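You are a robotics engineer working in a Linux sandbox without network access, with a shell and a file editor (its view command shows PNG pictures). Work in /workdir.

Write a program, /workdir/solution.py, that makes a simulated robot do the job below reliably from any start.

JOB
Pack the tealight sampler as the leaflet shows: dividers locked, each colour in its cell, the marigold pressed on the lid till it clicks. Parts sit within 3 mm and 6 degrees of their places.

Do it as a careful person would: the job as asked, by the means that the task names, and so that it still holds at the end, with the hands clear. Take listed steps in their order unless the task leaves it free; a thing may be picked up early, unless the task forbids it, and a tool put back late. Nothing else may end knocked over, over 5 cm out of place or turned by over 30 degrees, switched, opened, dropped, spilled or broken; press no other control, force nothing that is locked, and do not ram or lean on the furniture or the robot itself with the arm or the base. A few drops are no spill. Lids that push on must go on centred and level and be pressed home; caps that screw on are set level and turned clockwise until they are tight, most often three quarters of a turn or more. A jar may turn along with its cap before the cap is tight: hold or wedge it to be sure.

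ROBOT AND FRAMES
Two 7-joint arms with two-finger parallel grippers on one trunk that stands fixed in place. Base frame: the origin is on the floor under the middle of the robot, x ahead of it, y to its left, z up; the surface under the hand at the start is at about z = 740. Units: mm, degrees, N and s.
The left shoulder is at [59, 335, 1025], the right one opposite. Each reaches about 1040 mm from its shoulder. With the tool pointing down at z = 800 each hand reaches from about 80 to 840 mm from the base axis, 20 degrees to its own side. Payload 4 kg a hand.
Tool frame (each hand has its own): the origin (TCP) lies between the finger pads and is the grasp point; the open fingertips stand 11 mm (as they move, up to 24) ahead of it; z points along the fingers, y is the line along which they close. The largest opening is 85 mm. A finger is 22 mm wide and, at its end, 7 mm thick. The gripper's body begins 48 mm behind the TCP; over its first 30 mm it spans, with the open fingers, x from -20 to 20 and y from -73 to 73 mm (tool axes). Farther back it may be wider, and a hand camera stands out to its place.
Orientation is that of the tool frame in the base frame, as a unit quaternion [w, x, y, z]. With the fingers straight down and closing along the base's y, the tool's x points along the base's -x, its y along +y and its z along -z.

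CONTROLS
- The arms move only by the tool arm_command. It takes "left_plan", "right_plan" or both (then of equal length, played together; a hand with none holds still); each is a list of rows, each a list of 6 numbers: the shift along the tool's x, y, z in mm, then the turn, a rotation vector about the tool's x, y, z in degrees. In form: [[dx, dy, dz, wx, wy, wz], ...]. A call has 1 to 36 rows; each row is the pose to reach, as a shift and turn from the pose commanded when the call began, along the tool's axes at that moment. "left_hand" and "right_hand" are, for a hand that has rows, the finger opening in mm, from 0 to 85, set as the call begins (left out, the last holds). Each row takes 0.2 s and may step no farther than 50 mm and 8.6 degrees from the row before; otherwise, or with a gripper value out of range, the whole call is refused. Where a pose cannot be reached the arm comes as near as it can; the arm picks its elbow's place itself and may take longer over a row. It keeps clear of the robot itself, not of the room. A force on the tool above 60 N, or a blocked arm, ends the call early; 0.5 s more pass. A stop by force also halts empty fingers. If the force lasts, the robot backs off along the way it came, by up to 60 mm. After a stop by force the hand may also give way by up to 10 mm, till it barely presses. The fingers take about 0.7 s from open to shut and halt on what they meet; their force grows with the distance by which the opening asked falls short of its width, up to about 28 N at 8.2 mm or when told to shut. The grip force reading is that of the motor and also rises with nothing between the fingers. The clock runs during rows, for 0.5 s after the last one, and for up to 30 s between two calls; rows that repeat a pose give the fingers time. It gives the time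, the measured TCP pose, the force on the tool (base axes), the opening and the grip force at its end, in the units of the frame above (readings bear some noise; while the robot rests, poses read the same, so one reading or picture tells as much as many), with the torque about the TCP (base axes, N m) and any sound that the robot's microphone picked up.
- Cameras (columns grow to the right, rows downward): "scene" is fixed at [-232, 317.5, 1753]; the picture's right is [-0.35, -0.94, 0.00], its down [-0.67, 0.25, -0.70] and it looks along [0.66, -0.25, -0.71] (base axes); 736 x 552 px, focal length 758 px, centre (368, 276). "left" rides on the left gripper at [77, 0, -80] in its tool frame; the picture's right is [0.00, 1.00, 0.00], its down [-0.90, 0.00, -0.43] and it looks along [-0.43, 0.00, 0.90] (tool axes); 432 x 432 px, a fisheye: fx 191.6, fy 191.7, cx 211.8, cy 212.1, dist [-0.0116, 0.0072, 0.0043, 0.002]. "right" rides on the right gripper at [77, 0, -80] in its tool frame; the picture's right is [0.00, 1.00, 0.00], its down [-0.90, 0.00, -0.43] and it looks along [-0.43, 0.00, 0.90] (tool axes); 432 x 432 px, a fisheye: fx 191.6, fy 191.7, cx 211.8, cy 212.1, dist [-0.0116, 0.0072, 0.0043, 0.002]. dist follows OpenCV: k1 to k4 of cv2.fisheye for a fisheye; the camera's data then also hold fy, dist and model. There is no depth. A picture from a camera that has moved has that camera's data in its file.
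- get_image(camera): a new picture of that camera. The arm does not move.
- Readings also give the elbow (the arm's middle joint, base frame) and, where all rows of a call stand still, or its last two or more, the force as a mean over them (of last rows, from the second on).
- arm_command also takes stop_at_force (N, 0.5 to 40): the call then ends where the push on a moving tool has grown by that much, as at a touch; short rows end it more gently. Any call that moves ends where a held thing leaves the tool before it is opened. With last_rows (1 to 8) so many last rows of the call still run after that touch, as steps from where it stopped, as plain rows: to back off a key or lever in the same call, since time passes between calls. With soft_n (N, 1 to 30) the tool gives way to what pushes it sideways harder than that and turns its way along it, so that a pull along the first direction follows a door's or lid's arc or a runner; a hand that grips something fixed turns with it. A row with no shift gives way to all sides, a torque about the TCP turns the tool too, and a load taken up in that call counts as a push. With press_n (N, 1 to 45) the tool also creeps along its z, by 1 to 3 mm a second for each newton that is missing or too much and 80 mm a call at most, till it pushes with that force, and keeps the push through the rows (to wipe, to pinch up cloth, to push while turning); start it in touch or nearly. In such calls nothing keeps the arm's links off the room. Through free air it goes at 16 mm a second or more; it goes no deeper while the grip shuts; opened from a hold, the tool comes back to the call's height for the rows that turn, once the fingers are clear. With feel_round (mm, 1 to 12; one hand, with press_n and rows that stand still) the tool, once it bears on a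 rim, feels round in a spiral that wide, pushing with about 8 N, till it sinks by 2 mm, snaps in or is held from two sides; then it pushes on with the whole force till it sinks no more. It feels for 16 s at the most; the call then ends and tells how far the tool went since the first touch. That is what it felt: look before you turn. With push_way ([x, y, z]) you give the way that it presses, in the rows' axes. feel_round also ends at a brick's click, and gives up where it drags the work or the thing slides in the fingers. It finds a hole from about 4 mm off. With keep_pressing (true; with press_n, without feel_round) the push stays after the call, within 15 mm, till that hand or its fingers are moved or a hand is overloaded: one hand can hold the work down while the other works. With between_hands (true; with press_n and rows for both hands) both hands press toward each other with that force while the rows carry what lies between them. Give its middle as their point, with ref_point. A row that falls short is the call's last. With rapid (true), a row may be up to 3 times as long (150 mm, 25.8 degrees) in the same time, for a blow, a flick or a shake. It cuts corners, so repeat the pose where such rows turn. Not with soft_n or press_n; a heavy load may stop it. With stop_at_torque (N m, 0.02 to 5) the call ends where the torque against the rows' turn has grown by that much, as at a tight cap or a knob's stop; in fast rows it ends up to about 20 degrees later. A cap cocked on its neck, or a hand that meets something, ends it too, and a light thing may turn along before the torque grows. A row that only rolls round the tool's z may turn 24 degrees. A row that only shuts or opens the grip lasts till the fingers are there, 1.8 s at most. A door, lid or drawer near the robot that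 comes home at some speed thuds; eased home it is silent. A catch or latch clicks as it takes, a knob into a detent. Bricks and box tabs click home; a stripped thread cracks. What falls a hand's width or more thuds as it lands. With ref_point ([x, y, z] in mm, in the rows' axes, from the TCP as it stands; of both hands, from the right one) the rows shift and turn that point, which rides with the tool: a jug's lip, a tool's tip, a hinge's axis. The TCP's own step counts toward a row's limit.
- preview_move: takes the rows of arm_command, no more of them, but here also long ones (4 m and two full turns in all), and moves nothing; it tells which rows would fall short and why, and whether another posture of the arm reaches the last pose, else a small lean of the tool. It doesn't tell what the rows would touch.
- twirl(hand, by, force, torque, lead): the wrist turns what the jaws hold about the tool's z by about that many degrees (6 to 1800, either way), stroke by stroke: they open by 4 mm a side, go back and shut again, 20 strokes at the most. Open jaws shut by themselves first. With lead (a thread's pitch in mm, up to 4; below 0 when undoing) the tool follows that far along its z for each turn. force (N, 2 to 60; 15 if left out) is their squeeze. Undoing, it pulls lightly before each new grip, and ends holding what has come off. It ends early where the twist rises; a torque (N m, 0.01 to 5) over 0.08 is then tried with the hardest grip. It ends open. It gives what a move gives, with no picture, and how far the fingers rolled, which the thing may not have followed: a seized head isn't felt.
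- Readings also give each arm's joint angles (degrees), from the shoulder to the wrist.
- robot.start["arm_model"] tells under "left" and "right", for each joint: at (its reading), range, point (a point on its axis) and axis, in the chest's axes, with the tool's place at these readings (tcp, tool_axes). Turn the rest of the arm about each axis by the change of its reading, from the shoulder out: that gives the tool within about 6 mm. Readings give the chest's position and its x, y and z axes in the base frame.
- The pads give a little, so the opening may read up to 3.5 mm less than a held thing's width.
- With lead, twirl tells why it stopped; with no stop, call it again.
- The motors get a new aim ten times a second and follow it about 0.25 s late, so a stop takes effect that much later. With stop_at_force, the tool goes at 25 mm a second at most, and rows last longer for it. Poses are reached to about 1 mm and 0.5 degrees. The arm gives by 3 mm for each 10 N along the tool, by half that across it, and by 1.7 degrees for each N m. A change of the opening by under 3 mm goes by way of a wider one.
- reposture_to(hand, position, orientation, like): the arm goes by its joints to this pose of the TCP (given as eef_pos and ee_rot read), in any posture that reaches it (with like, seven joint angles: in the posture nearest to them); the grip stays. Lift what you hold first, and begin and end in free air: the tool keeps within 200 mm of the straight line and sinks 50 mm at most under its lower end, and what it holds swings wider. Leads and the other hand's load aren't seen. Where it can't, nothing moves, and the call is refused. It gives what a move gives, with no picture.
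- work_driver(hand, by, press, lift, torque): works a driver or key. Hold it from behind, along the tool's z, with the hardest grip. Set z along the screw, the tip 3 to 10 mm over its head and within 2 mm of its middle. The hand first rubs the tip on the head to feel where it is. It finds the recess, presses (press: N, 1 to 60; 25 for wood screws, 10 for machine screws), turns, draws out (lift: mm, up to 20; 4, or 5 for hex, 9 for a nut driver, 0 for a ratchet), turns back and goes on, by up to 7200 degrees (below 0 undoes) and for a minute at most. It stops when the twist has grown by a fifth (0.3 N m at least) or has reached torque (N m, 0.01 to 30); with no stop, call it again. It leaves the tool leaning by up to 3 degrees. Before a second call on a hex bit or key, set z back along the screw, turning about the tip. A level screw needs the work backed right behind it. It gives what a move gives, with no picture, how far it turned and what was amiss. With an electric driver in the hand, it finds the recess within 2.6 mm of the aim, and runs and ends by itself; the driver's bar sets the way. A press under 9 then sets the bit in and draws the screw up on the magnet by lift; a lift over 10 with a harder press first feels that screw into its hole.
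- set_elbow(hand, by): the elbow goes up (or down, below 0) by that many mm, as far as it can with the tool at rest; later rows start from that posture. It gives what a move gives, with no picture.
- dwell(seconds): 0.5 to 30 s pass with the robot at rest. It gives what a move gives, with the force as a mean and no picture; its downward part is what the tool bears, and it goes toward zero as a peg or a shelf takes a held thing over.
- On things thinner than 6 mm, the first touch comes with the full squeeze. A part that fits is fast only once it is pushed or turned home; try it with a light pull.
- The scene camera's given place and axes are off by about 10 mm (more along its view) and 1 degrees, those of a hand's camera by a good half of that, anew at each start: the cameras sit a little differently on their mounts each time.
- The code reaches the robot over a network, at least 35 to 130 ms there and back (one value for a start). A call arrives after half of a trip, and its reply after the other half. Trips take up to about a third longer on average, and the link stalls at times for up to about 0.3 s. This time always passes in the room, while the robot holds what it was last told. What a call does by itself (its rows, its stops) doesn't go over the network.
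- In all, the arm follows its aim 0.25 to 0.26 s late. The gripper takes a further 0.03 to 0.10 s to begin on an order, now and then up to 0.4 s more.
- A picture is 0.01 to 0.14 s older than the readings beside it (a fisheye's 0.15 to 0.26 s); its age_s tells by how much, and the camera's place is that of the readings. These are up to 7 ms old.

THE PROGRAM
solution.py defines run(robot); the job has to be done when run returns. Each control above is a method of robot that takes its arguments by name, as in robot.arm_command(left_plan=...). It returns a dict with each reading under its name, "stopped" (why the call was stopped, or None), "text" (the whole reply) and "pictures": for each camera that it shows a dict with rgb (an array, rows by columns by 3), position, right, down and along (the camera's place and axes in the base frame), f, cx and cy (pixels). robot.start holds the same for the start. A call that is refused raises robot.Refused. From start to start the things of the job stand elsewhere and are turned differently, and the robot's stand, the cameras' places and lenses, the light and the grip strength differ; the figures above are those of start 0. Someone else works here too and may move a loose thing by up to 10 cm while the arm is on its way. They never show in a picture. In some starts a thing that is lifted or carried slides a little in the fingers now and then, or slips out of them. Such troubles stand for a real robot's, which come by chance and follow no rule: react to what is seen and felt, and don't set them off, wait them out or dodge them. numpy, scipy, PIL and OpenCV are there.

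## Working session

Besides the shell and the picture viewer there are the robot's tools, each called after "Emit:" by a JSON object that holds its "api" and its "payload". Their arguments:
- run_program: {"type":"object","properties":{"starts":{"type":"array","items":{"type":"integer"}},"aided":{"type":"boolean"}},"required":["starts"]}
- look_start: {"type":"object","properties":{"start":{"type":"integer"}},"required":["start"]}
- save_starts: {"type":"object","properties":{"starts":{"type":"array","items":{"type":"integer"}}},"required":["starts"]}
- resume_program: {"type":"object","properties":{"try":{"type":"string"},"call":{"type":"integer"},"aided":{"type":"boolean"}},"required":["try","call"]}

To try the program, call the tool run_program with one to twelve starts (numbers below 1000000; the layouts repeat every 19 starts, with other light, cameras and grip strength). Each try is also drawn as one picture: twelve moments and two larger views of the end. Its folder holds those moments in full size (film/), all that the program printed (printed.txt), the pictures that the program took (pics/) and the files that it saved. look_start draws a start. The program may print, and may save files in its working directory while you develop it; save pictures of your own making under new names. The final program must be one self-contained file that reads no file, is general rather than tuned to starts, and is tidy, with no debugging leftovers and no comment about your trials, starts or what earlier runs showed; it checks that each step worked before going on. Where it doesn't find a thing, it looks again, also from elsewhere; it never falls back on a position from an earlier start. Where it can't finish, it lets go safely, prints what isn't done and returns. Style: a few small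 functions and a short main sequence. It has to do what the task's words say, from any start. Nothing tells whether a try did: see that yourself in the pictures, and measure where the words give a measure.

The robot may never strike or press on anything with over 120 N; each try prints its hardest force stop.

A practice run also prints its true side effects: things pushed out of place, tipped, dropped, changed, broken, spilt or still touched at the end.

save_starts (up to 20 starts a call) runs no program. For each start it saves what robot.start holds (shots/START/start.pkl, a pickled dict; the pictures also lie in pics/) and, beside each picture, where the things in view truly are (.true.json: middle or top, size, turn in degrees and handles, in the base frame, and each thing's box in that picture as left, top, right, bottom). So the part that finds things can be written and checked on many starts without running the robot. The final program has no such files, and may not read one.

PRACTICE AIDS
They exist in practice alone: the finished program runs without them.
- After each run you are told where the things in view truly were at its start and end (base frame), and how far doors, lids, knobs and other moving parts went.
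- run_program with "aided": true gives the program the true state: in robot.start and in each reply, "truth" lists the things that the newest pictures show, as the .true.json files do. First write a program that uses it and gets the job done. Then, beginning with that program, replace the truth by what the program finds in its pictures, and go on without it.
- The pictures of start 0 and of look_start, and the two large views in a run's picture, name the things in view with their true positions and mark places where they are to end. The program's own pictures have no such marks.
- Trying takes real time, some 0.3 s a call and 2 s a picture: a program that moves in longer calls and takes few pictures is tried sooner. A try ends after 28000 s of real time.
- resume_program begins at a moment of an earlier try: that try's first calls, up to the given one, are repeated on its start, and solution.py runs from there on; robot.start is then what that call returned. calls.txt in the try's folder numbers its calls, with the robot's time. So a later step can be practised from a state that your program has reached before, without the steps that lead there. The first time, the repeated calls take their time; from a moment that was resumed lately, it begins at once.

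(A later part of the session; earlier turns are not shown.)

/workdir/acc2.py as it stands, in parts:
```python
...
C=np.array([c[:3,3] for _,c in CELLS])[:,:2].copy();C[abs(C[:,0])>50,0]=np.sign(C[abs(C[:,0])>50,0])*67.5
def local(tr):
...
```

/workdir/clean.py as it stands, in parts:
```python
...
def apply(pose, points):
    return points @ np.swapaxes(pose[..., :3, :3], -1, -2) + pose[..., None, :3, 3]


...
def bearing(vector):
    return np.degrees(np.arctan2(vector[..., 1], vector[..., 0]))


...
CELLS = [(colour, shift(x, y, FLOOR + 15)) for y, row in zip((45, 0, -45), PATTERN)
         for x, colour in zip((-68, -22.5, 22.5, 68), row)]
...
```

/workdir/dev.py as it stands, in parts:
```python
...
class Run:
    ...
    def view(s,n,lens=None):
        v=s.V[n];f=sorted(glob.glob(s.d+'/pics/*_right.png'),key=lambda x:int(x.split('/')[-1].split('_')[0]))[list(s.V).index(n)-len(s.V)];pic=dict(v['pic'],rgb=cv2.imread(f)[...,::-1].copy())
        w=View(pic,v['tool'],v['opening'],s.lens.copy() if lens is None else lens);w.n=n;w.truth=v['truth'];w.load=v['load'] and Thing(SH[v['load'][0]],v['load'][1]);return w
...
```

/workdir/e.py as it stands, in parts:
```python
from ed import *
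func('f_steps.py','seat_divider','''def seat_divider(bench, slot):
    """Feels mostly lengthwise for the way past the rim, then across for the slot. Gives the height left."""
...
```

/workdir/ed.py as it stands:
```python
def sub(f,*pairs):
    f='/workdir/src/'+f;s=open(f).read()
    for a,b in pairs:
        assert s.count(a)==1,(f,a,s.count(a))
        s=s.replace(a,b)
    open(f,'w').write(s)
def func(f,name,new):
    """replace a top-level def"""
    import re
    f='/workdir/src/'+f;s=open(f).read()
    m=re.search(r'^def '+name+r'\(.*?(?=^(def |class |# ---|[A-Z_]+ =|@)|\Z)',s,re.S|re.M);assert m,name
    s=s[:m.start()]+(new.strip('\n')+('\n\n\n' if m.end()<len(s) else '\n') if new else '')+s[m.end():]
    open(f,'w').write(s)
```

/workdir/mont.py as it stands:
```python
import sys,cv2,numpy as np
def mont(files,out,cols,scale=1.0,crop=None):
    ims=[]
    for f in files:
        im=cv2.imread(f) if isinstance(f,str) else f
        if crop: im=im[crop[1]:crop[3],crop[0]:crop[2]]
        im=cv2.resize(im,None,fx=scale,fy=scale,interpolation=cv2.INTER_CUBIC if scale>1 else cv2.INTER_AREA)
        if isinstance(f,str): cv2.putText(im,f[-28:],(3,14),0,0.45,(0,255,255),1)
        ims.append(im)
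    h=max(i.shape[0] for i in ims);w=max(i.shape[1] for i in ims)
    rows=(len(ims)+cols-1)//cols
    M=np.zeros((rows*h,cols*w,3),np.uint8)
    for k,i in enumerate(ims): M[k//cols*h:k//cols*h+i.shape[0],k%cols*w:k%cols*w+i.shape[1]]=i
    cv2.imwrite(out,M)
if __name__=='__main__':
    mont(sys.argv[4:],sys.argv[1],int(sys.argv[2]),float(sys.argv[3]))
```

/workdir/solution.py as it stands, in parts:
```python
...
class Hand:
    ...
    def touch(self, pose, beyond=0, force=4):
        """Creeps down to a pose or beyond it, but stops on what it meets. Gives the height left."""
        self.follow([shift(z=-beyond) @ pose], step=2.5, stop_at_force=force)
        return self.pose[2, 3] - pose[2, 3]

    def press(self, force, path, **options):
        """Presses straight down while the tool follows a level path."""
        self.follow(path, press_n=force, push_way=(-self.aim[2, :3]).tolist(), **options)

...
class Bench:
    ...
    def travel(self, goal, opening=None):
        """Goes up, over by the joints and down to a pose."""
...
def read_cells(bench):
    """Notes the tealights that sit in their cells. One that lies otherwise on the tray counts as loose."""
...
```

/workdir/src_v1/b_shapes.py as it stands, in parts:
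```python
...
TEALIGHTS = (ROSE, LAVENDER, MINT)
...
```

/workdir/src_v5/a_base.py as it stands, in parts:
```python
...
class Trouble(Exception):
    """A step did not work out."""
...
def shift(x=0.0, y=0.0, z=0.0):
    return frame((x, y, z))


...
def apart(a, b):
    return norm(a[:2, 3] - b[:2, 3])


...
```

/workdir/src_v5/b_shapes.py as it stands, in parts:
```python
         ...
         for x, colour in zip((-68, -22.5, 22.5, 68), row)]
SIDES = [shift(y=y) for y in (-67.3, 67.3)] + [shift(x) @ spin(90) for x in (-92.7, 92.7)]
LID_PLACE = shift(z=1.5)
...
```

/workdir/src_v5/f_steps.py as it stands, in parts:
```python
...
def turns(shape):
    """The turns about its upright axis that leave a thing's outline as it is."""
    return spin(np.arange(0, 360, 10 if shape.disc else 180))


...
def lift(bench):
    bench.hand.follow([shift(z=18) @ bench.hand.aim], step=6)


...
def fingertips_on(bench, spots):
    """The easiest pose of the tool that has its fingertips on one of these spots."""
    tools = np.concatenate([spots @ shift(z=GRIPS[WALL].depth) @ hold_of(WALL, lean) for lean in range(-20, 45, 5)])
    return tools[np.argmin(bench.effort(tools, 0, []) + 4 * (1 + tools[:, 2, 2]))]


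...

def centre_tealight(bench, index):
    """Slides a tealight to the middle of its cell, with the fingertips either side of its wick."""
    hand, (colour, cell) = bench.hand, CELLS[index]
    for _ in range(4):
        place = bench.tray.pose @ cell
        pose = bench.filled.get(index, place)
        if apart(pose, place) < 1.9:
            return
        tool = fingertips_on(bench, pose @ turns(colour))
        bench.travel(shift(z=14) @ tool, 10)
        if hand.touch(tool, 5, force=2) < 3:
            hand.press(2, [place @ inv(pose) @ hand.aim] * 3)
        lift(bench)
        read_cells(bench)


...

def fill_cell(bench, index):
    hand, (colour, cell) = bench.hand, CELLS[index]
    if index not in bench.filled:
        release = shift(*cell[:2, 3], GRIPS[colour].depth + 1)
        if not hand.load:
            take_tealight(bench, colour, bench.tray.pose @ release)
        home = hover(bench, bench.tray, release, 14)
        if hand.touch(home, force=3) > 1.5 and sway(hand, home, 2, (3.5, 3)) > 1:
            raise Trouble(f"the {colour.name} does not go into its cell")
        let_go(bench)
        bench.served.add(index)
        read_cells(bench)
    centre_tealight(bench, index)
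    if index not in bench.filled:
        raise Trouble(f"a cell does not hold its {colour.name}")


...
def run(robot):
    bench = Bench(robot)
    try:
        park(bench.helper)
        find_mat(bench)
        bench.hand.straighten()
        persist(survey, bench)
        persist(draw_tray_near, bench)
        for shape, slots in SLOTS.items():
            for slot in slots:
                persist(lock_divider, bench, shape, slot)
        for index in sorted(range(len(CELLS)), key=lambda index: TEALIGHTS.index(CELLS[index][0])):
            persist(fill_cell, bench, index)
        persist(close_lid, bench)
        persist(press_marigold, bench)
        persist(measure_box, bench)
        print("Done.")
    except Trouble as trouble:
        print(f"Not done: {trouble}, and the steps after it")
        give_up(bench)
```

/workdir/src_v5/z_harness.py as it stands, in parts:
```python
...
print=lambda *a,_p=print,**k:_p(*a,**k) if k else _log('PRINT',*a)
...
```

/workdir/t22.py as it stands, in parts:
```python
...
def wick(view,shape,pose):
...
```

```bash
cd /workdir; cat dev.py; cat src/c_vision.py; cat > acc3.py <<'E'
exec(open('acc2.py').read().split('E0=[]')[0])
rows=[]
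for d in sorted(glob.glob(f'runs/{sys.argv[1]}_start*')):
    R=Run(d.split('/')[1]);tray=None
    lid=[int(l.split()[0]) for l in open(d+'/log.txt') if 'STEP close_lid' in l][0]
    last=max(f['views'][0] for f in R.fits if f['who']=='read_cells' and f['views'][0]<=lid)
    for f in R.fits:
        if f['who']=='measure_tray': tray=f['out']
        if f['who']=='read_cells' and f['views'][0]==last:
            tr=R.V[last]['truth'];a=local(tr);T=[t for t in tr if t['name']=='sampler tray'][0]
            flip=np.sign(np.cos(np.radians(bearing(tray[:,0])-T['yaw'])))
            p=(inv(tray)@f['out'])[:2,3];P=np.array(list(a.values()))*flip;k=np.argmin(norm(P-p,axis=1))
            if norm(P[k]-p)<10:
                c=C[np.argmin(norm(C-p,axis=1))];eye=apply(inv(tray),R.view(last).eye[None])[0]
                rows.append([int(d.split('start')[1]),*c,*(p-c),*(P[k]-c),f['q'],*eye])
A=np.array(rows);np.save('acc3.npy',A);err=A[:,3:5]-A[:,5:7]
print('err sd',err.std(0),err.mean(0))
for s in np.unique(A[:,0]): m=A[:,0]==s;print(s,'mean',err[m].mean(0),'sd',err[m].std(0),'eye',A[m][0,8:])
for r in A[np.argsort(-norm(A[:,5:7],axis=1))[:12]]: print(r[:8])
E
python3 acc3.py 040
```

```text
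import glob,pickle,json,time,sys,os
for f in sorted(glob.glob('/workdir/src/[a-g]_*.py')): exec(compile(open(f).read(),f,'exec'))
np.set_printoptions(precision=2,suppress=True,linewidth=200)
from mont import mont
def toolpose(r):
    T=np.eye(4);T[:3,3]=r['right_eef_pos'];T[:3,:3]=Rotation.from_quat(r['right_ee_rot'],scalar_first=True).as_matrix();return T
def startview(s):
    st=pickle.load(open(f'shots/{s}/start.pkl','rb'));return View(st['pictures']['right'],toolpose(st),85,np.zeros(7))
def truth(s):
    T={}
    for f in glob.glob(f'shots/{s}/pics/*.true.json'):
        d=json.load(open(f))
        for t in (d if isinstance(d,list) else d.get('things',d)): T[(t['name'],tuple(t['centre']))]=t
    return list(T.values())
def pklview(f,gap,lens):
    pic,(p,R),tr=pickle.load(open(f,'rb'));T=np.eye(4);T[:3,3]=p;T[:3,:3]=R;return View(pic,T,gap,lens)
def draw(im,view,shape,pose,col=(0,0,255),k=1):
    P,N=shape.outline();u=view.project(apply(pose,P))
    for p in u: cv2.circle(im,(int((p[0]+.5)*k),int((p[1]+.5)*k)),1,col,-1)
def bgr(view,k=1):
    return cv2.resize(view.picture['rgb'][...,::-1].copy(),None,fx=k,fy=k,interpolation=cv2.INTER_CUBIC)
def xyy(T): return np.r_[T[:3,3],bearing(T[:,0]),tilt(T)]
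SH={x.name:x for x in (MAT,TRAY,LID,RIBBON,LONG,SHORT,ROSE,LAVENDER,MINT,MARIGOLD,WALL,*LYING.values())}
class Run:
    def __init__(s,d):
        s.d=sorted(glob.glob(f"/workdir/runs/{d}*"))[0];s.D=pickle.load(open(s.d+'/dev.pkl','rb'));s.lens=s.D['lens'].copy();s.fits=s.D['fits'];s.V=s.D['views']
    def view(s,n,lens=None):
        v=s.V[n];f=sorted(glob.glob(s.d+'/pics/*_right.png'),key=lambda x:int(x.split('/')[-1].split('_')[0]))[list(s.V).index(n)-len(s.V)];pic=dict(v['pic'],rgb=cv2.imread(f)[...,::-1].copy())
        w=View(pic,v['tool'],v['opening'],s.lens.copy() if lens is None else lens);w.n=n;w.truth=v['truth'];w.load=v['load'] and Thing(SH[v['load'][0]],v['load'][1]);return w
def crop(view,P,k=3,pad=25,size=None):
    u=view.project(P);lo=np.clip(u.min(0)-pad,0,431).astype(int);hi=np.clip(u.max(0)+pad,1,432).astype(int)
    if size: c=(lo+hi)//2;lo=np.clip(c-np.array(size)//2,0,432-np.array(size));hi=lo+size
    return lo,hi
def showfit(view,shape,pose,k=3,size=None,label=''):
    im=bgr(view,k)
    for part in filter(None,(shape,shape.detail)):
        P,U,A,ok=view.edges(part,pose,view.lens,2)
        for p,o in zip(view.project(apply(pose,P)),ok): cv2.circle(im,(int((p[0]+.5)*k),int((p[1]+.5)*k)),1,(0,0,255) if o else (255,0,0),-1)
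    lo,hi=crop(view,apply(pose,shape.outline()[0]),size=size);im=im[lo[1]*k:hi[1]*k,lo[0]*k:hi[0]*k].copy()
    cv2.putText(im,f'{view.n} {label}',(3,14),0,.5,(0,255,255),1);return im
class FakeRobot:
    def __init__(s,n): s.start=pickle.load(open(f'/workdir/shots/{n}/start.pkl','rb'))
def state(R,n):
    b=Bench(FakeRobot(n));b.hand.lens[:]=R.lens
    b.mat=Thing(MAT,facing_away([f for f in R.fits if f['who']=='survey'][-1]['out']));f=[f for f in R.fits if f['who']=='survey'][-1]
    views=[R.view(k) for k in f['views']]
    b.leaflet=Thing(replace(LEAFLET,length=900),level(b.mat.pose@shift(y=200),TABLE_TOP))
    find_leaflet(b,views);find_lid(b,views,b.mat.pose,600);find_tray(b,views,b.mat.pose,400);find_dividers(b,views);find_discs(b,views,b.mat.pose,680)
    return b

# ---------------------------------------------------------------- pictures

CAMERA = np.array([77.0, 0.0, -80.0])
LENS_SLACK = np.array([6, 6, 6, 1, 1, 1, 1.0])


def fingertip(opening):
    """How far the fingertips stand ahead of the TCP."""
    return np.interp(opening, (0, 20, 38, 60, 85), (23.9, 24.3, 22.8, 18.9, 11.1))


class View:
    """A picture of the hand camera. lens corrects its place, its axes and its focal length."""

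    def __init__(self, picture, tool, opening, lens, load=None):
        self.picture, self.tool, self.opening, self.lens, self.load = picture, tool, opening, lens, load
        self.eye = (tool @ shift(*CAMERA))[:3, 3]
        self.axes = np.array([picture["right"], picture["down"], picture["along"]], float)
        self.rgb = picture["rgb"].astype(np.float32)

    def project(self, points, lens=None):
        lens, pic = self.lens if lens is None else lens, self.picture
        ray = ((points - self.eye) @ self.axes.T - lens[:3]) @ frame(turn=lens[3:6])[:3, :3]
        aside = np.hypot(ray[..., 0], ray[..., 1]) + 1e-9
        angle = np.arctan2(aside, ray[..., 2])
        radius = angle * np.polyval(np.r_[pic["dist"][::-1], 1], angle ** 2) * (1 + lens[6] / 100)
        return ray[..., :2] * (radius / aside)[..., None] * (pic["f"], pic["fy"]) + (pic["cx"], pic["cy"])

    def sees(self, points):
        """Which points are in the picture and not behind the gripper or its load."""
        eye = CAMERA + self.lens[:3] @ self.axes @ self.tool[:3, :3]
        ray = apply(inv(self.tool), points) - eye
        seen = norm(self.project(points) - (self.picture["cx"], self.picture["cy"]), axis=-1) < 205
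        for face in (13, -13):
            share = (face - eye[0]) / np.minimum(ray[..., 0], -1e-6)
            y, z = eye[1] + share * ray[..., 1], eye[2] + share * ray[..., 2]
            beside = (np.abs(y) > self.opening / 2 - 2) & (z < fingertip(self.opening) + 3)
            seen &= (share > 1) | ~(beside | (z < -36))
        if self.load:
            eye, ray = apply(inv(self.load.pose), eye[None])[0], ray @ self.load.pose[:3, :3]
            for depth in (0, self.load.shape.height):
                share = -(eye[2] + depth) / np.minimum(ray[..., 2:], -1e-6)
                seen &= self.load.shape.outside(eye + share * ray) > 4
        return seen

    def sample(self, pixels):
        pixels = pixels.astype(np.float32)
        rgb = cv2.remap(self.rgb, pixels[..., 0], pixels[..., 1], cv2.INTER_CUBIC)
        return np.maximum(rgb, 0)

    def edges(self, shape, pose, lens, reach):
        """Outline points that should show, and the edge found across each, within reach px."""
        points, normals = shape.outline()
        facing = ((apply(inv(pose), self.eye[None]) - points) * normals).sum(1) > 0
        layers = points - np.multiply.outer(shape.edges, facing[:, None] * (0, 0, 1))
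        keep = self.sees(apply(pose, layers[0])) & (facing | (not shape.near_side))
        points, normals = layers[0, keep], normals[keep]
        if not keep.any():
            return points, np.zeros((0, 2)), np.zeros((0, 2)), np.zeros(0, bool)
        pixels = self.project(apply(pose, layers[:, keep]), lens)
        along = self.project(apply(pose, points + np.cross((0, 0, 1), normals)), lens) - pixels[0]
        across = along[:, ::-1] * (-1, 1) / norm(along, axis=1, keepdims=True)
        steps = np.arange(-reach - 1, reach + 1.01, 0.125)
        profile = np.mean([shape.tone(self.sample(layer[:, None] + across[:, None] * steps[:, None]))
                           for layer in pixels], axis=0)
        drop = -8 * ndimage.gaussian_filter1d(profile, 5, axis=1, order=1, mode="nearest")[:, 8:-8]
        best = (drop * (1 - 0.5 * (steps[8:-8] / reach) ** 2)).argmax(1)
        return points, pixels[0] + across * steps[8 + best, None], across, drop.max(1) > 0.02


def fit(shape, pose, views, slack, reaches=(10, 5, 3, 2, 2), calibrate=False):
    """Lays a shape's outline on the edges in the views.

    slack tells how far the pose may be off, along and about its own axes.
    Gives the pose and the share of the outline that met an edge.
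    """
    sigma, lens = np.r_[slack, LENS_SLACK * calibrate], views[0].lens
    parts = [shape, shape.detail] if shape.detail else [shape]

    def state(scaled):
        change = np.zeros(13)
        change[sigma > 0] = scaled * sigma[sigma > 0]
        return pose @ frame(change[:3], change[3:6]), lens + change[6:]

    def misses(scaled):
        moved, corrected = state(scaled)
        return np.concatenate([((view.project(apply(moved, points), corrected) - pixels) * across).sum(1)
                               for view, points, pixels, across, _ in matches])

    scaled = np.zeros(np.count_nonzero(sigma))
    unit = np.eye(len(scaled))
    for reach in reaches:
        matches = [(view, *view.edges(part, *state(scaled), reach)) for view in views for part in parts]
        found = np.concatenate([match[-1] for match in matches])
        if found.sum() < 10:
            return pose, 0.0
        for _ in range(3):
            miss = misses(scaled)
            slopes = np.array([misses(scaled + 0.01 * axis) - miss for axis in unit]) / 0.01
            weighted = slopes * found / (1 + (miss / max(reach / 4, 1)) ** 2)
            scaled -= np.linalg.solve(weighted @ slopes.T + unit, weighted @ miss + scaled)
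    miss = np.abs(misses(scaled))
    moved, lens[:] = state(scaled)
    tolerance = np.concatenate([np.full(len(points), max(1, 200 / norm(view.eye - moved[:3, 3])))
                                for view, points, *_ in matches])
    merit = found * np.clip(1.5 - miss / tolerance, 0, 1)
    shares = np.split(merit, np.cumsum([len(match[1]) for match in matches])[len(parts) - 1:-1:len(parts)])
    return moved, min(share.mean() for share in shares if len(share))


def best_fit(shape, poses, views, slack):
    return max((fit(shape, pose, views, slack) for pose in poses), key=lambda result: result[1])


def hidden_by(shape, middles, eye, points):
    """How far, from 0 to 1, the sight lines from an eye to points pass through a disc with these middles."""
    start, rays = apply(inv(middles), eye[None]), (points - eye) @ middles[..., :3, :3]
    faces = [(side * shape.height / 2 - start[..., 2]) / rays[..., 2] for side in (-1, 1)]
    closest = -(start * rays)[..., :2].sum(-1) / (rays[..., :2] ** 2).sum(-1)
    share = np.clip(closest, np.minimum(*faces), np.maximum(*faces))
    return np.clip(0.5 - shape.outside(start + share[..., None] * rays), 0, 1)


def fit_blots(shape, near, views, others):
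    """Lays a disc, turned any way, over the blots of its colour. Gives its middle and how well it agrees."""
    grid = level_grid(near, 45, 1.8)
    points = grid.reshape(-1, 3)
    blots = [np.clip(shape.tone(view.sample(view.project(grid))).ravel() / 0.12 - 1, -1, 1) * view.sees(points)
             * np.prod([1 - hidden_by(shape, other.middle(), view.eye, points) for other in others], axis=0) for view in views]

    def middles(values):
        return frame(near[:3, 3] + values[:3].T) @ spin(values[3]) @ pitch(values[4])

    def mismatch(values):
        return -sum(hidden_by(shape, middles(values), view.eye, points) @ blot for view, blot in zip(views, blots))

    best = differential_evolution(mismatch, [(-15, 15), (-15, 15), (-25, 18), (-20, 200), (-100, 100)], seed=0,
                                  popsize=10, maxiter=60, tol=0.004, polish=False, vectorized=True, updating="deferred")
    return middles(best.x), -best.fun / sum(hidden_by(shape, middles(best.x), view.eye, points).sum() for view in views)


def shows_wick(shape, face, view):
    """Whether a pale mark stands out from the colour and the grain in the middle of a tealight's face."""
    rgb = view.sample(view.project(apply(face, level_grid(np.eye(4), 12, 0.5))))
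    tone = ndimage.gaussian_filter(shape.tone(rgb), 1)
    mark = (ndimage.grey_closing(tone, 11) - tone)[12:-12, 12:-12].max() / max(np.median(tone), 0.2)
    return mark > 0.06 + 6 / (10 + rgb.mean())


def plan_view(views, grid, tone):
    """The tone at each point of a level grid, blended from the views that see it best."""
    total, weights = np.zeros(grid.shape[:2]), np.zeros(grid.shape[:2])
    for view in views:
        seen = ndimage.uniform_filter(view.sees(grid).astype(float), 9, mode="nearest")
        weight = np.maximum(2 * seen - 1, 0) ** 2 * (300 / norm(grid - view.eye, axis=-1)) ** 8
        total += weight * tone(view.sample(view.project(grid)))
        weights += weight
    seen = weights > 1e-9
    values = total / np.maximum(weights, 1e-9)
    return np.where(seen, values, np.median(values[seen]) if seen.any() else 0).astype(np.float32)


def stencil(shape, yaw, step, rows):
    """Weights that compare a shape, or parallel rows of it, with a band round it."""
    count = int((np.hypot(shape.length, shape.width + np.ptp(rows)) / 2 + 20) / step)
    points = level_grid(np.eye(4), count * step, step) @ spin(yaw)[:3, :3]
    outside = np.min([shape.outside(points - (0, row, 0)) for row in rows], axis=0) / step
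    inner = np.clip(0.5 - outside, 0, 1) * (outside > -12)
    band = np.clip(2.5 - np.abs(outside - 3), 0, 1)
    return (inner / inner.sum() - band / band.sum()).astype(np.float32)


def level_grid(middle, reach, step):
    steps = np.arange(-reach, reach + step / 2, step)
    return middle[:3, 3] + np.stack(np.broadcast_arrays(steps[:, None], steps[None], 0), -1)


def search(shape, views, middle, reach, allowed=None, count=1, rows=(0,)):
    """The best level matches of a shape round a place, as (contrast, pose), best first."""
    step = max(2, shape.width / 40, min(reach, shape.length) / 60, shape.disc * reach / 200)
    grid = level_grid(middle, reach + shape.length / 2, step)
    tone = plan_view(views, grid, shape.tone)
    yaws = [0] if shape.disc else np.arange(0, 180, 3)
    best, best_yaw = np.full(tone.shape, -1.0), np.zeros(tone.shape)
    for yaw in yaws:
        score = cv2.filter2D(tone, -1, stencil(shape, yaw, step, rows), borderType=cv2.BORDER_REPLICATE)
        best_yaw[score > best] = yaw
        best = np.maximum(best, score)
    best[norm(grid - middle[:3, 3], axis=-1) > reach] = -1
    if allowed:
        best[~allowed(grid)] = -1
    matches = []
    for _ in range(count):
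        peak = np.unravel_index(best.argmax(), best.shape)
        matches.append((best[peak], shift(*grid[peak]) @ spin(best_yaw[peak])))
        best[norm(grid - grid[peak], axis=-1) < 30] = -1
    return matches

err sd [0.53 0.47] [ 0.25 -0.11]
87.0 mean [0.26 0.08] sd [0.5  0.58] eye [ -1.2    0.82 191.82]
88.0 mean [ 0.36 -0.19] sd [0.44 0.27] eye [ -0.21   0.14 189.17]
89.0 mean [ 0.47 -0.02] sd [0.41 0.48] eye [  0.78  -0.72 189.96]
90.0 mean [ 0.5  -0.22] sd [0.41 0.33] eye [ -2.06  -1.73 189.65]
91.0 mean [-0.15  0.08] sd [0.45 0.45] eye [ -0.38  -1.03 189.76]
92.0 mean [ 0.62 -0.34] sd [0.48 0.48] eye [  0.8   -1.44 190.72]
93.0 mean [ 0.38 -0.02] sd [0.47 0.47] eye [ -2.2    1.22 190.48]
94.0 mean [ 0.38 -0.04] sd [0.42 0.23] eye [ -0.36  -0.12 191.18]
95.0 mean [-0.11  0.33] sd [0.41 0.4 ] eye [  0.61   1.   190.63]
96.0 mean [ 0.68 -0.27] sd [0.42 0.39] eye [  0.14  -0.49 190.35]
97.0 mean [-0.21 -0.2 ] sd [0.3  0.38] eye [  1.28   0.19 188.97]
98.0 mean [-0.13 -0.56] sd [0.5  0.41] eye [ -1.19   0.16 189.79]
[ 95.   -67.5   45.    -2.88  -0.94  -2.88  -2.24   0.97]
[ 92.   -67.5    0.    -2.2   -0.36  -2.82   0.38   1.  ]
[ 97.   -67.5    0.    -2.82  -0.84  -2.67  -0.33   1.  ]
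[97.   67.5  45.    1.6  -1.26  2.33 -1.33  0.94]
[ 91.   -22.5  -45.     1.38   1.28   2.01   1.57   1.  ]
[ 88.   -67.5   45.    -1.1    1.24  -1.99   1.53   0.9 ]
[ 98.   -22.5    0.    -0.42   1.33  -0.75   2.19   1.  ]
[ 90.   -67.5  -45.    -1.67   0.47  -1.95   1.17   0.95]
[ 96.   -22.5    0.     0.17  -1.87  -0.42  -2.21   0.88]
[ 96.   -67.5   45.    -1.36  -0.24  -2.12  -0.52   0.97]
[88.   67.5  45.    1.52  0.51  2.13  0.25  0.85]
[ 87.   -22.5   45.    -0.95  -0.6   -1.71  -1.24   1.  ]
```

```bash
cd /workdir; cat > acc4.py <<'E'
from dev import *
C=np.array([c[:3,3] for _,c in CELLS])[:,:2]
for d in sorted(glob.glob(f'runs/{sys.argv[1]}_start*')):
    R=Run(d.split('/')[1]);tray=None;H={}
    nud=[int(l.split()[0]) for l in open(d+'/log.txt') if 'touch 2 ' in l]
    for f in R.fits:
        if f['who']=='measure_tray': tray=f['out']
        if f['who']=='read_cells':
            p=(inv(tray)@f['out'])[:2,3];k=np.argmin(norm(C-p,axis=1));H.setdefault(k,{})[f['views'][0]]=p-C[k]
    print(d[-3:],nud)
    for k,h in H.items():
        if max(norm(v) for v in h.values())>1.85: print('   ',k,' '.join(('*' if any(0<n-m<6 for m in nud) else '')+'%.1f,%.1f'%tuple(v) for n,v in h.items()))
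E
python3 acc4.py 040
```

```text
t87 [137, 233, 241, 285, 309, 364]
    0 2.7,-1.9 *0.6,0.5 0.9,0.4 0.9,0.6 0.8,0.5 0.9,0.4 0.8,0.4 *0.8,0.5 *0.7,0.5 0.8,0.4 0.8,0.5 *0.8,0.5 0.8,0.5 *0.9,0.4 0.9,0.4 0.9,0.5 0.9,0.5 *0.9,0.6 0.8,0.5
    4 2.1,-0.2 *1.9,0.5 *1.2,0.9 1.3,0.9 1.4,0.8 *1.4,0.8 1.3,0.8 *1.3,0.9 1.4,0.9 1.3,0.9 1.3,0.9 *1.4,1.0 1.4,1.0
    10 0.8,1.7 *0.0,0.5 -0.0,0.4 *0.1,0.5 0.1,0.4 0.1,0.5 0.1,0.5 *0.1,0.4 0.1,0.5
    2 2.8,-1.2 *0.9,0.1 1.0,0.1 1.0,0.1 1.1,0.3 *1.1,0.2 1.0,0.1
    9 -0.6,-2.0 *0.1,-0.1 0.2,-0.0
t88 [206, 262]
    1 1.5,1.3 *-0.4,-0.0 -0.3,-0.1 -0.3,-0.1 -0.3,-0.0 *-0.3,0.0 -0.2,0.0 -0.3,0.1 -0.2,0.0 -0.3,-0.0
    10 1.6,1.8 *0.0,0.4 -0.2,0.4 -0.2,0.4 -0.1,0.4 -0.1,0.3
t89 [296]
    5 2.1,-0.0 *-0.1,0.1 0.2,0.3 0.0,0.1 0.1,0.3
t90 [193, 217, 274, 350]
    0 0.5,-1.7 0.6,-1.8 0.6,-1.8 0.5,-1.8 *0.5,-1.8 0.5,-1.8 *0.6,-1.7 0.6,-1.8 0.5,-1.9 0.5,-1.7 *0.5,-2.0 0.4,-1.8 0.4,-1.8 0.4,-1.8 0.5,-1.8 *0.5,-1.8
    11 0.1,-2.1 *0.2,0.5 0.2,0.3 *0.2,0.4 0.2,0.4 0.3,0.3 0.3,0.3 *0.1,0.4 0.3,0.4 0.3,0.3 0.3,0.3 0.2,0.3 *0.3,0.4
    1 1.1,2.4 *0.4,1.2 0.3,1.3 0.3,1.2 0.3,1.3 *0.3,1.2 0.4,1.2 0.3,1.2 0.4,1.2 0.6,1.3 *0.4,1.2
    10 1.5,-1.8 *-1.1,-0.5 -1.0,-0.5 -1.0,-0.6 -1.2,-0.6 -1.2,-0.5 *-1.1,-0.6
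    9 2.1,0.8 *1.3,0.6
t91 [228, 319]
    4 -0.4,2.1 *-0.3,0.8 -0.3,0.9 -0.3,0.9 -0.1,0.7 -0.3,0.8 -0.2,0.9 *-0.3,0.8 -0.3,0.9
    6 2.3,0.0 *-0.3,-0.0 -0.3,-0.1
    9 1.4,1.3
t92 [310, 332]
    4 -1.6,-0.5 -1.8,-0.5 -1.7,-0.4 *-1.7,-0.5 -1.7,-0.5 *-1.7,-0.4 -1.8,-0.4 -1.7,-0.5 -1.7,-0.4 -1.7,-0.4
    10 -0.6,-1.9 *-0.2,0.0 -0.2,0.0 *-0.3,0.1 -0.2,0.0 -0.1,-0.0 -0.2,0.1 -0.1,0.1
    2 2.0,0.1 *1.5,0.6 1.4,0.7 1.3,0.8 1.5,0.7 1.4,0.7
    5 1.8,0.6 1.8,0.6 1.9,0.6 1.9,0.6
t93 [159, 184, 257, 374]
    3 -0.3,-2.1 *0.0,1.3 0.1,1.3 *0.2,1.1 0.1,1.2 0.0,1.3 0.0,1.3 -0.1,1.3 *0.1,1.4 0.0,1.3 0.0,1.1 -0.2,1.1 0.1,1.3 0.1,1.3 0.1,1.3 *0.2,1.4
    8 -0.7,-2.0 *0.2,-0.6 0.3,-0.6 0.2,-0.7 0.2,-0.6 0.3,-0.5 *0.2,-0.7 0.3,-0.7 0.1,-0.7 0.4,-0.5 0.2,-0.5 0.2,-0.5 0.2,-0.6 *0.1,-0.7
    7 -0.9,-1.7 *0.5,0.1 0.4,0.1 0.5,0.0 0.2,0.0 0.5,0.0 0.4,-0.0 0.5,0.0 *0.7,0.1
    10 0.8,-1.7 0.8,-1.7 0.7,-1.4 0.7,-1.7 0.8,-1.7 0.8,-1.7 *1.0,-1.8
    9 -2.0,-1.8 *-1.2,-0.9
t94 [286]
    4 0.0,-1.8 -0.2,-1.9 0.0,-1.9 0.0,-2.0 -0.1,-1.8 *0.0,-1.9 -0.1,-1.9 0.0,-1.9
    5 -1.0,-1.9 *0.2,0.3 0.2,0.4 0.2,0.4
    9 -0.6,-1.8
t95 [146, 257, 311]
    0 -0.4,-0.5 -0.3,-0.6 *-0.4,-0.3 -0.3,-0.5 -0.2,-0.3 -2.4,-1.0 -2.4,-1.0 -2.5,-0.9 -2.4,-1.0 *-2.4,-0.9 -2.4,-0.9 -2.5,-1.0 -2.3,-1.0 *-2.5,-1.1 -2.4,-0.9
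    3 0.6,-2.0 *0.3,0.4 0.4,0.4 0.3,0.5 0.1,0.3 0.2,0.3 0.3,0.5 0.2,0.4 *0.4,0.4 0.1,0.3 0.2,0.3 0.3,0.2 *0.1,0.4 0.2,0.4
    10 -2.1,2.2 *-0.4,1.4 -0.5,1.6 -0.5,1.5 -0.5,1.5 *-0.5,1.5 -0.6,1.6
    2 1.1,-1.5 1.1,-1.5 1.2,-1.5 *1.1,-1.5 1.1,-1.5
    6 2.5,0.6 *0.5,1.3 0.5,1.4
t96 []
    5 0.1,-1.9 0.1,-2.0 0.1,-2.0 0.2,-1.9
t97 [345]
    11 1.7,-0.9 1.7,-1.0 1.7,-0.9 1.7,-0.8 *1.6,-0.7 1.7,-0.9 1.7,-0.9 1.7,-0.9 1.7,-0.8 1.7,-0.8 1.6,-0.7
    4 -0.3,0.2 -0.2,0.3 *-0.2,0.4 -0.3,0.3 -0.2,0.3 -2.4,-0.9 -2.4,-1.0 -2.3,-0.8 -2.3,-0.9
    7 1.6,1.6 *-0.5,0.2 -0.3,0.1 -0.5,0.2 -0.3,0.1 -0.3,0.3 -0.4,0.2 -0.5,0.2
t98 [223, 263]
    4 2.0,0.2 *0.4,0.3 0.5,0.4 0.5,0.3 *0.5,0.3 0.4,0.4 0.5,0.3 0.5,0.3 0.3,0.3 0.4,0.3 0.6,0.3
    10 3.4,0.6 *-0.4,0.0 -0.4,-0.0 -0.3,-0.1 -0.4,0.0 -0.3,-0.1 -0.4,-0.0 -0.4,0.1
```

```bash
cd /workdir; cat > e1.py <<'E'
from ed import *
func('f_steps.py','centre_tealight','''def off_centre(bench, index):
    return apart(bench.filled[index], bench.tray.pose @ CELLS[index][1])


def centre_tealight(bench, index):
    """Slides a tealight to the middle of its cell, with the fingertips either side of its wick."""
    hand, pose, (colour, cell) = bench.hand, bench.filled[index], CELLS[index]
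    tool = fingertips_on(bench, pose @ turns(colour))
    bench.travel(shift(z=14) @ tool, 10)
    if hand.touch(tool, 5, force=2) < 3:
        hand.press(2, [bench.tray.pose @ cell @ inv(pose) @ hand.aim] * 3)
    lift(bench)
    read_cells(bench)
''')
sub('f_steps.py',('''    centre_tealight(bench, index)
    if index not in bench.filled:
        raise Trouble(f"a cell does not hold its {colour.name}")
''','''    for _ in range(4):
        if index in bench.filled and off_centre(bench, index) > 1.6:
            centre_tealight(bench, index)
    if index not in bench.filled or off_centre(bench, index) > 3:
        raise Trouble(f"a {colour.name} does not sit in its cell")
'''),('''def fill_cell(bench, index):
''','''def fill_cell(bench, index):
    """Puts a tealight in the cell unless it has one, and centres it."""
'''),('''        for index in sorted(range(len(CELLS)), key=lambda index: TEALIGHTS.index(CELLS[index][0])):
''','''        for index in FILLING_ORDER * 2:  # the second round puts right what was jostled in the first
'''))
sub('b_shapes.py',('''SIDES = [''','''FILLING_ORDER = [index for wanted in TEALIGHTS for index, (colour, _) in enumerate(CELLS) if colour is wanted]
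SIDES = ['''))
E
python3 e1.py; ./build.sh clean; cat build.sh; cat src/a_base.py; python3 -m pyflakes solution.py 2>&1 | head; awk 'length>130' solution.py | wc -l; awk 'length>120' solution.py | wc -l; grep -n "centre_tealight\|FILLING" solution.py
```

```text
1492 clean.py
#!/bin/bash
cd /workdir; cat src/[a-g]_*.py > clean.py
if [ "$1" = clean ]; then cp clean.py solution.py; else cat clean.py src/z_harness.py $1 > solution.py; fi
python3 -m py_compile solution.py; wc -l clean.py
"""Packs the tealight sampler with the right arm, finding all things with its hand camera.

Poses are 4x4 matrices in the base frame (mm, degrees). A thing's pose is that of the middle of
its top face, with x along its length and z up.
"""
from contextlib import suppress
from dataclasses import dataclass, replace
from typing import Callable

import cv2
import numpy as np
from numpy.linalg import inv, norm
from scipy import ndimage
from scipy.optimize import differential_evolution
from scipy.spatial.transform import Rotation

TABLE_TOP, MAT_TOP = 740.0, 748.0


class Trouble(Exception):
    """A step did not work out."""


# ---------------------------------------------------------------- poses

def frame(position=(0, 0, 0), turn=(0, 0, 0)):
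    """Pose(s) from a position and a rotation vector."""
    position, turn = np.broadcast_arrays(np.asarray(position, float), np.asarray(turn, float))
    pose = np.tile(np.eye(4), position.shape[:-1] + (1, 1))
    pose[..., :3, :3] = Rotation.from_rotvec(turn.copy(), degrees=True).as_matrix()
    pose[..., :3, 3] = position
    return pose


def shift(x=0.0, y=0.0, z=0.0):
    return frame((x, y, z))


def spin(angle):
    return frame(turn=np.multiply.outer(angle, (0, 0, 1)))


def pitch(angle):
    return frame(turn=np.multiply.outer(angle, (0, 1, 0)))


def roll(angle):
    return frame(turn=np.multiply.outer(angle, (1, 0, 0)))


def apply(pose, points):
    return points @ np.swapaxes(pose[..., :3, :3], -1, -2) + pose[..., None, :3, 3]


def as_row(pose):
    return np.r_[pose[:3, 3], Rotation.from_matrix(pose[:3, :3]).as_rotvec(degrees=True)]


def bearing(vector):
    return np.degrees(np.arctan2(vector[..., 1], vector[..., 0]))


def tilt(pose):
    return np.degrees(np.arccos(min(pose[2, 2], 1.0)))


def apart(a, b):
    return norm(a[:2, 3] - b[:2, 3])


def close_by(a, b, distance, angle):
    row = as_row(inv(a) @ b)
    return norm(row[:3]) < distance and norm(row[3:]) < angle


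def level(pose, height=None):
    return shift(*pose[:2, 3], pose[2, 3] if height is None else height) @ spin(bearing(pose[:, 0]))

python3.13: No module named pyflakes
0
14
183:FILLING_ORDER = [index for wanted in TEALIGHTS for index, (colour, _) in enumerate(CELLS) if colour is wanted]
1285:def centre_tealight(bench, index):
1375:            centre_tealight(bench, index)
1484:        for index in FILLING_ORDER * 2:  # the second round puts right what was jostled in the first
```

```bash
cd /workdir; ls runs/040_start87; cat runs/040_start87/printed.txt | cut -c1-200; python3 - <<'E'
import ast,re
s=open('solution.py').read();t=ast.parse(s)
names=[n.name for n in ast.walk(t) if isinstance(n,(ast.FunctionDef,ast.ClassDef))]+[x.id for n in t.body if isinstance(n,ast.Assign) for tg in n.targets for x in ast.walk(tg) if isinstance(x,ast.Name)]
print([n for n in names if len(re.findall(r'\b'+n+r'\b',s))<2])
for f in ast.walk(t):
    if isinstance(f,ast.FunctionDef):
        st={x.id for x in ast.walk(f) if isinstance(x,ast.Name) and isinstance(x.ctx,ast.Store)}|{a.arg for a in f.args.args}
        ld={x.id for x in ast.walk(f) if isinstance(x,ast.Name) and isinstance(x.ctx,ast.Load)}
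        u=st-ld-{'_','self'}
        if u: print(f.name,u)
        if f.end_lineno-f.lineno>32: print('long',f.name,f.end_lineno-f.lineno)
E
grep -n "#" solution.py | grep -v -- "-----" | cut -c1-160
```

```text
calls.txt
dev.pkl
film
film.png
log.txt
pics
printed.txt
solution.py
['run']
long fit 37
125:    edges: tuple = (0,)  # depths under the top face at which a side that faces the camera shows edges
126:    detail: "Shape" = None  # a further outline that lies in the same frame
127:    near_side: bool = False  # only the side that faces the camera shows an edge
165:# A divider on its side has its top edge towards +y; TOPPLED is its frame in that of the standing one.
173:# Places of the things' top faces in the tray's frame, as the leaflet shows them.
582:BENCH_END = 615.0  # along the mat from its middle; a wall stands just beyond
977:    width: float  # between the pads when they hold
978:    opening: float  # to come down with
979:    depth: float  # of the fingertips under the thing's top face
980:    release: float  # opening to let go with
981:    play: tuple = None  # how the thing may sit off in the fingers
982:    along: float = 0  # from the thing's middle, to keep off a notch
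983:    excess: float = 3.5  # by which a good hold may read wider
993:HANDOVER = shift(480, -100, 920) @ spin(-70)  # where the left hand holds a divider's end
1484:        for index in FILLING_ORDER * 2:  # the second round puts right what was jostled in the first
```

```bash
cd /workdir; python3 - <<'E'
from ed import *
sub('f_steps.py',('''    except Trouble as trouble:
        print(f"Not done:''','''    except (Trouble, robot.Refused) as trouble:
        print(f"Not done:'''))
E
./build.sh clean; tail -24 solution.py; cp -r src src_v6
```

```text
1492 clean.py
        bench.hand.load = None
        bench.hand.set_fingers(85)


def run(robot):
    bench = Bench(robot)
    try:
        park(bench.helper)
        find_mat(bench)
        bench.hand.straighten()
        persist(survey, bench)
        persist(draw_tray_near, bench)
        for shape, slots in SLOTS.items():
            for slot in slots:
                persist(lock_divider, bench, shape, slot)
        for index in FILLING_ORDER * 2:  # the second round puts right what was jostled in the first
            persist(fill_cell, bench, index)
        persist(close_lid, bench)
        persist(press_marigold, bench)
        persist(measure_box, bench)
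        print("Done.")
    except (Trouble, robot.Refused) as trouble:
        print(f"Not done: {trouble}, and the steps after it")
        give_up(bench)
```

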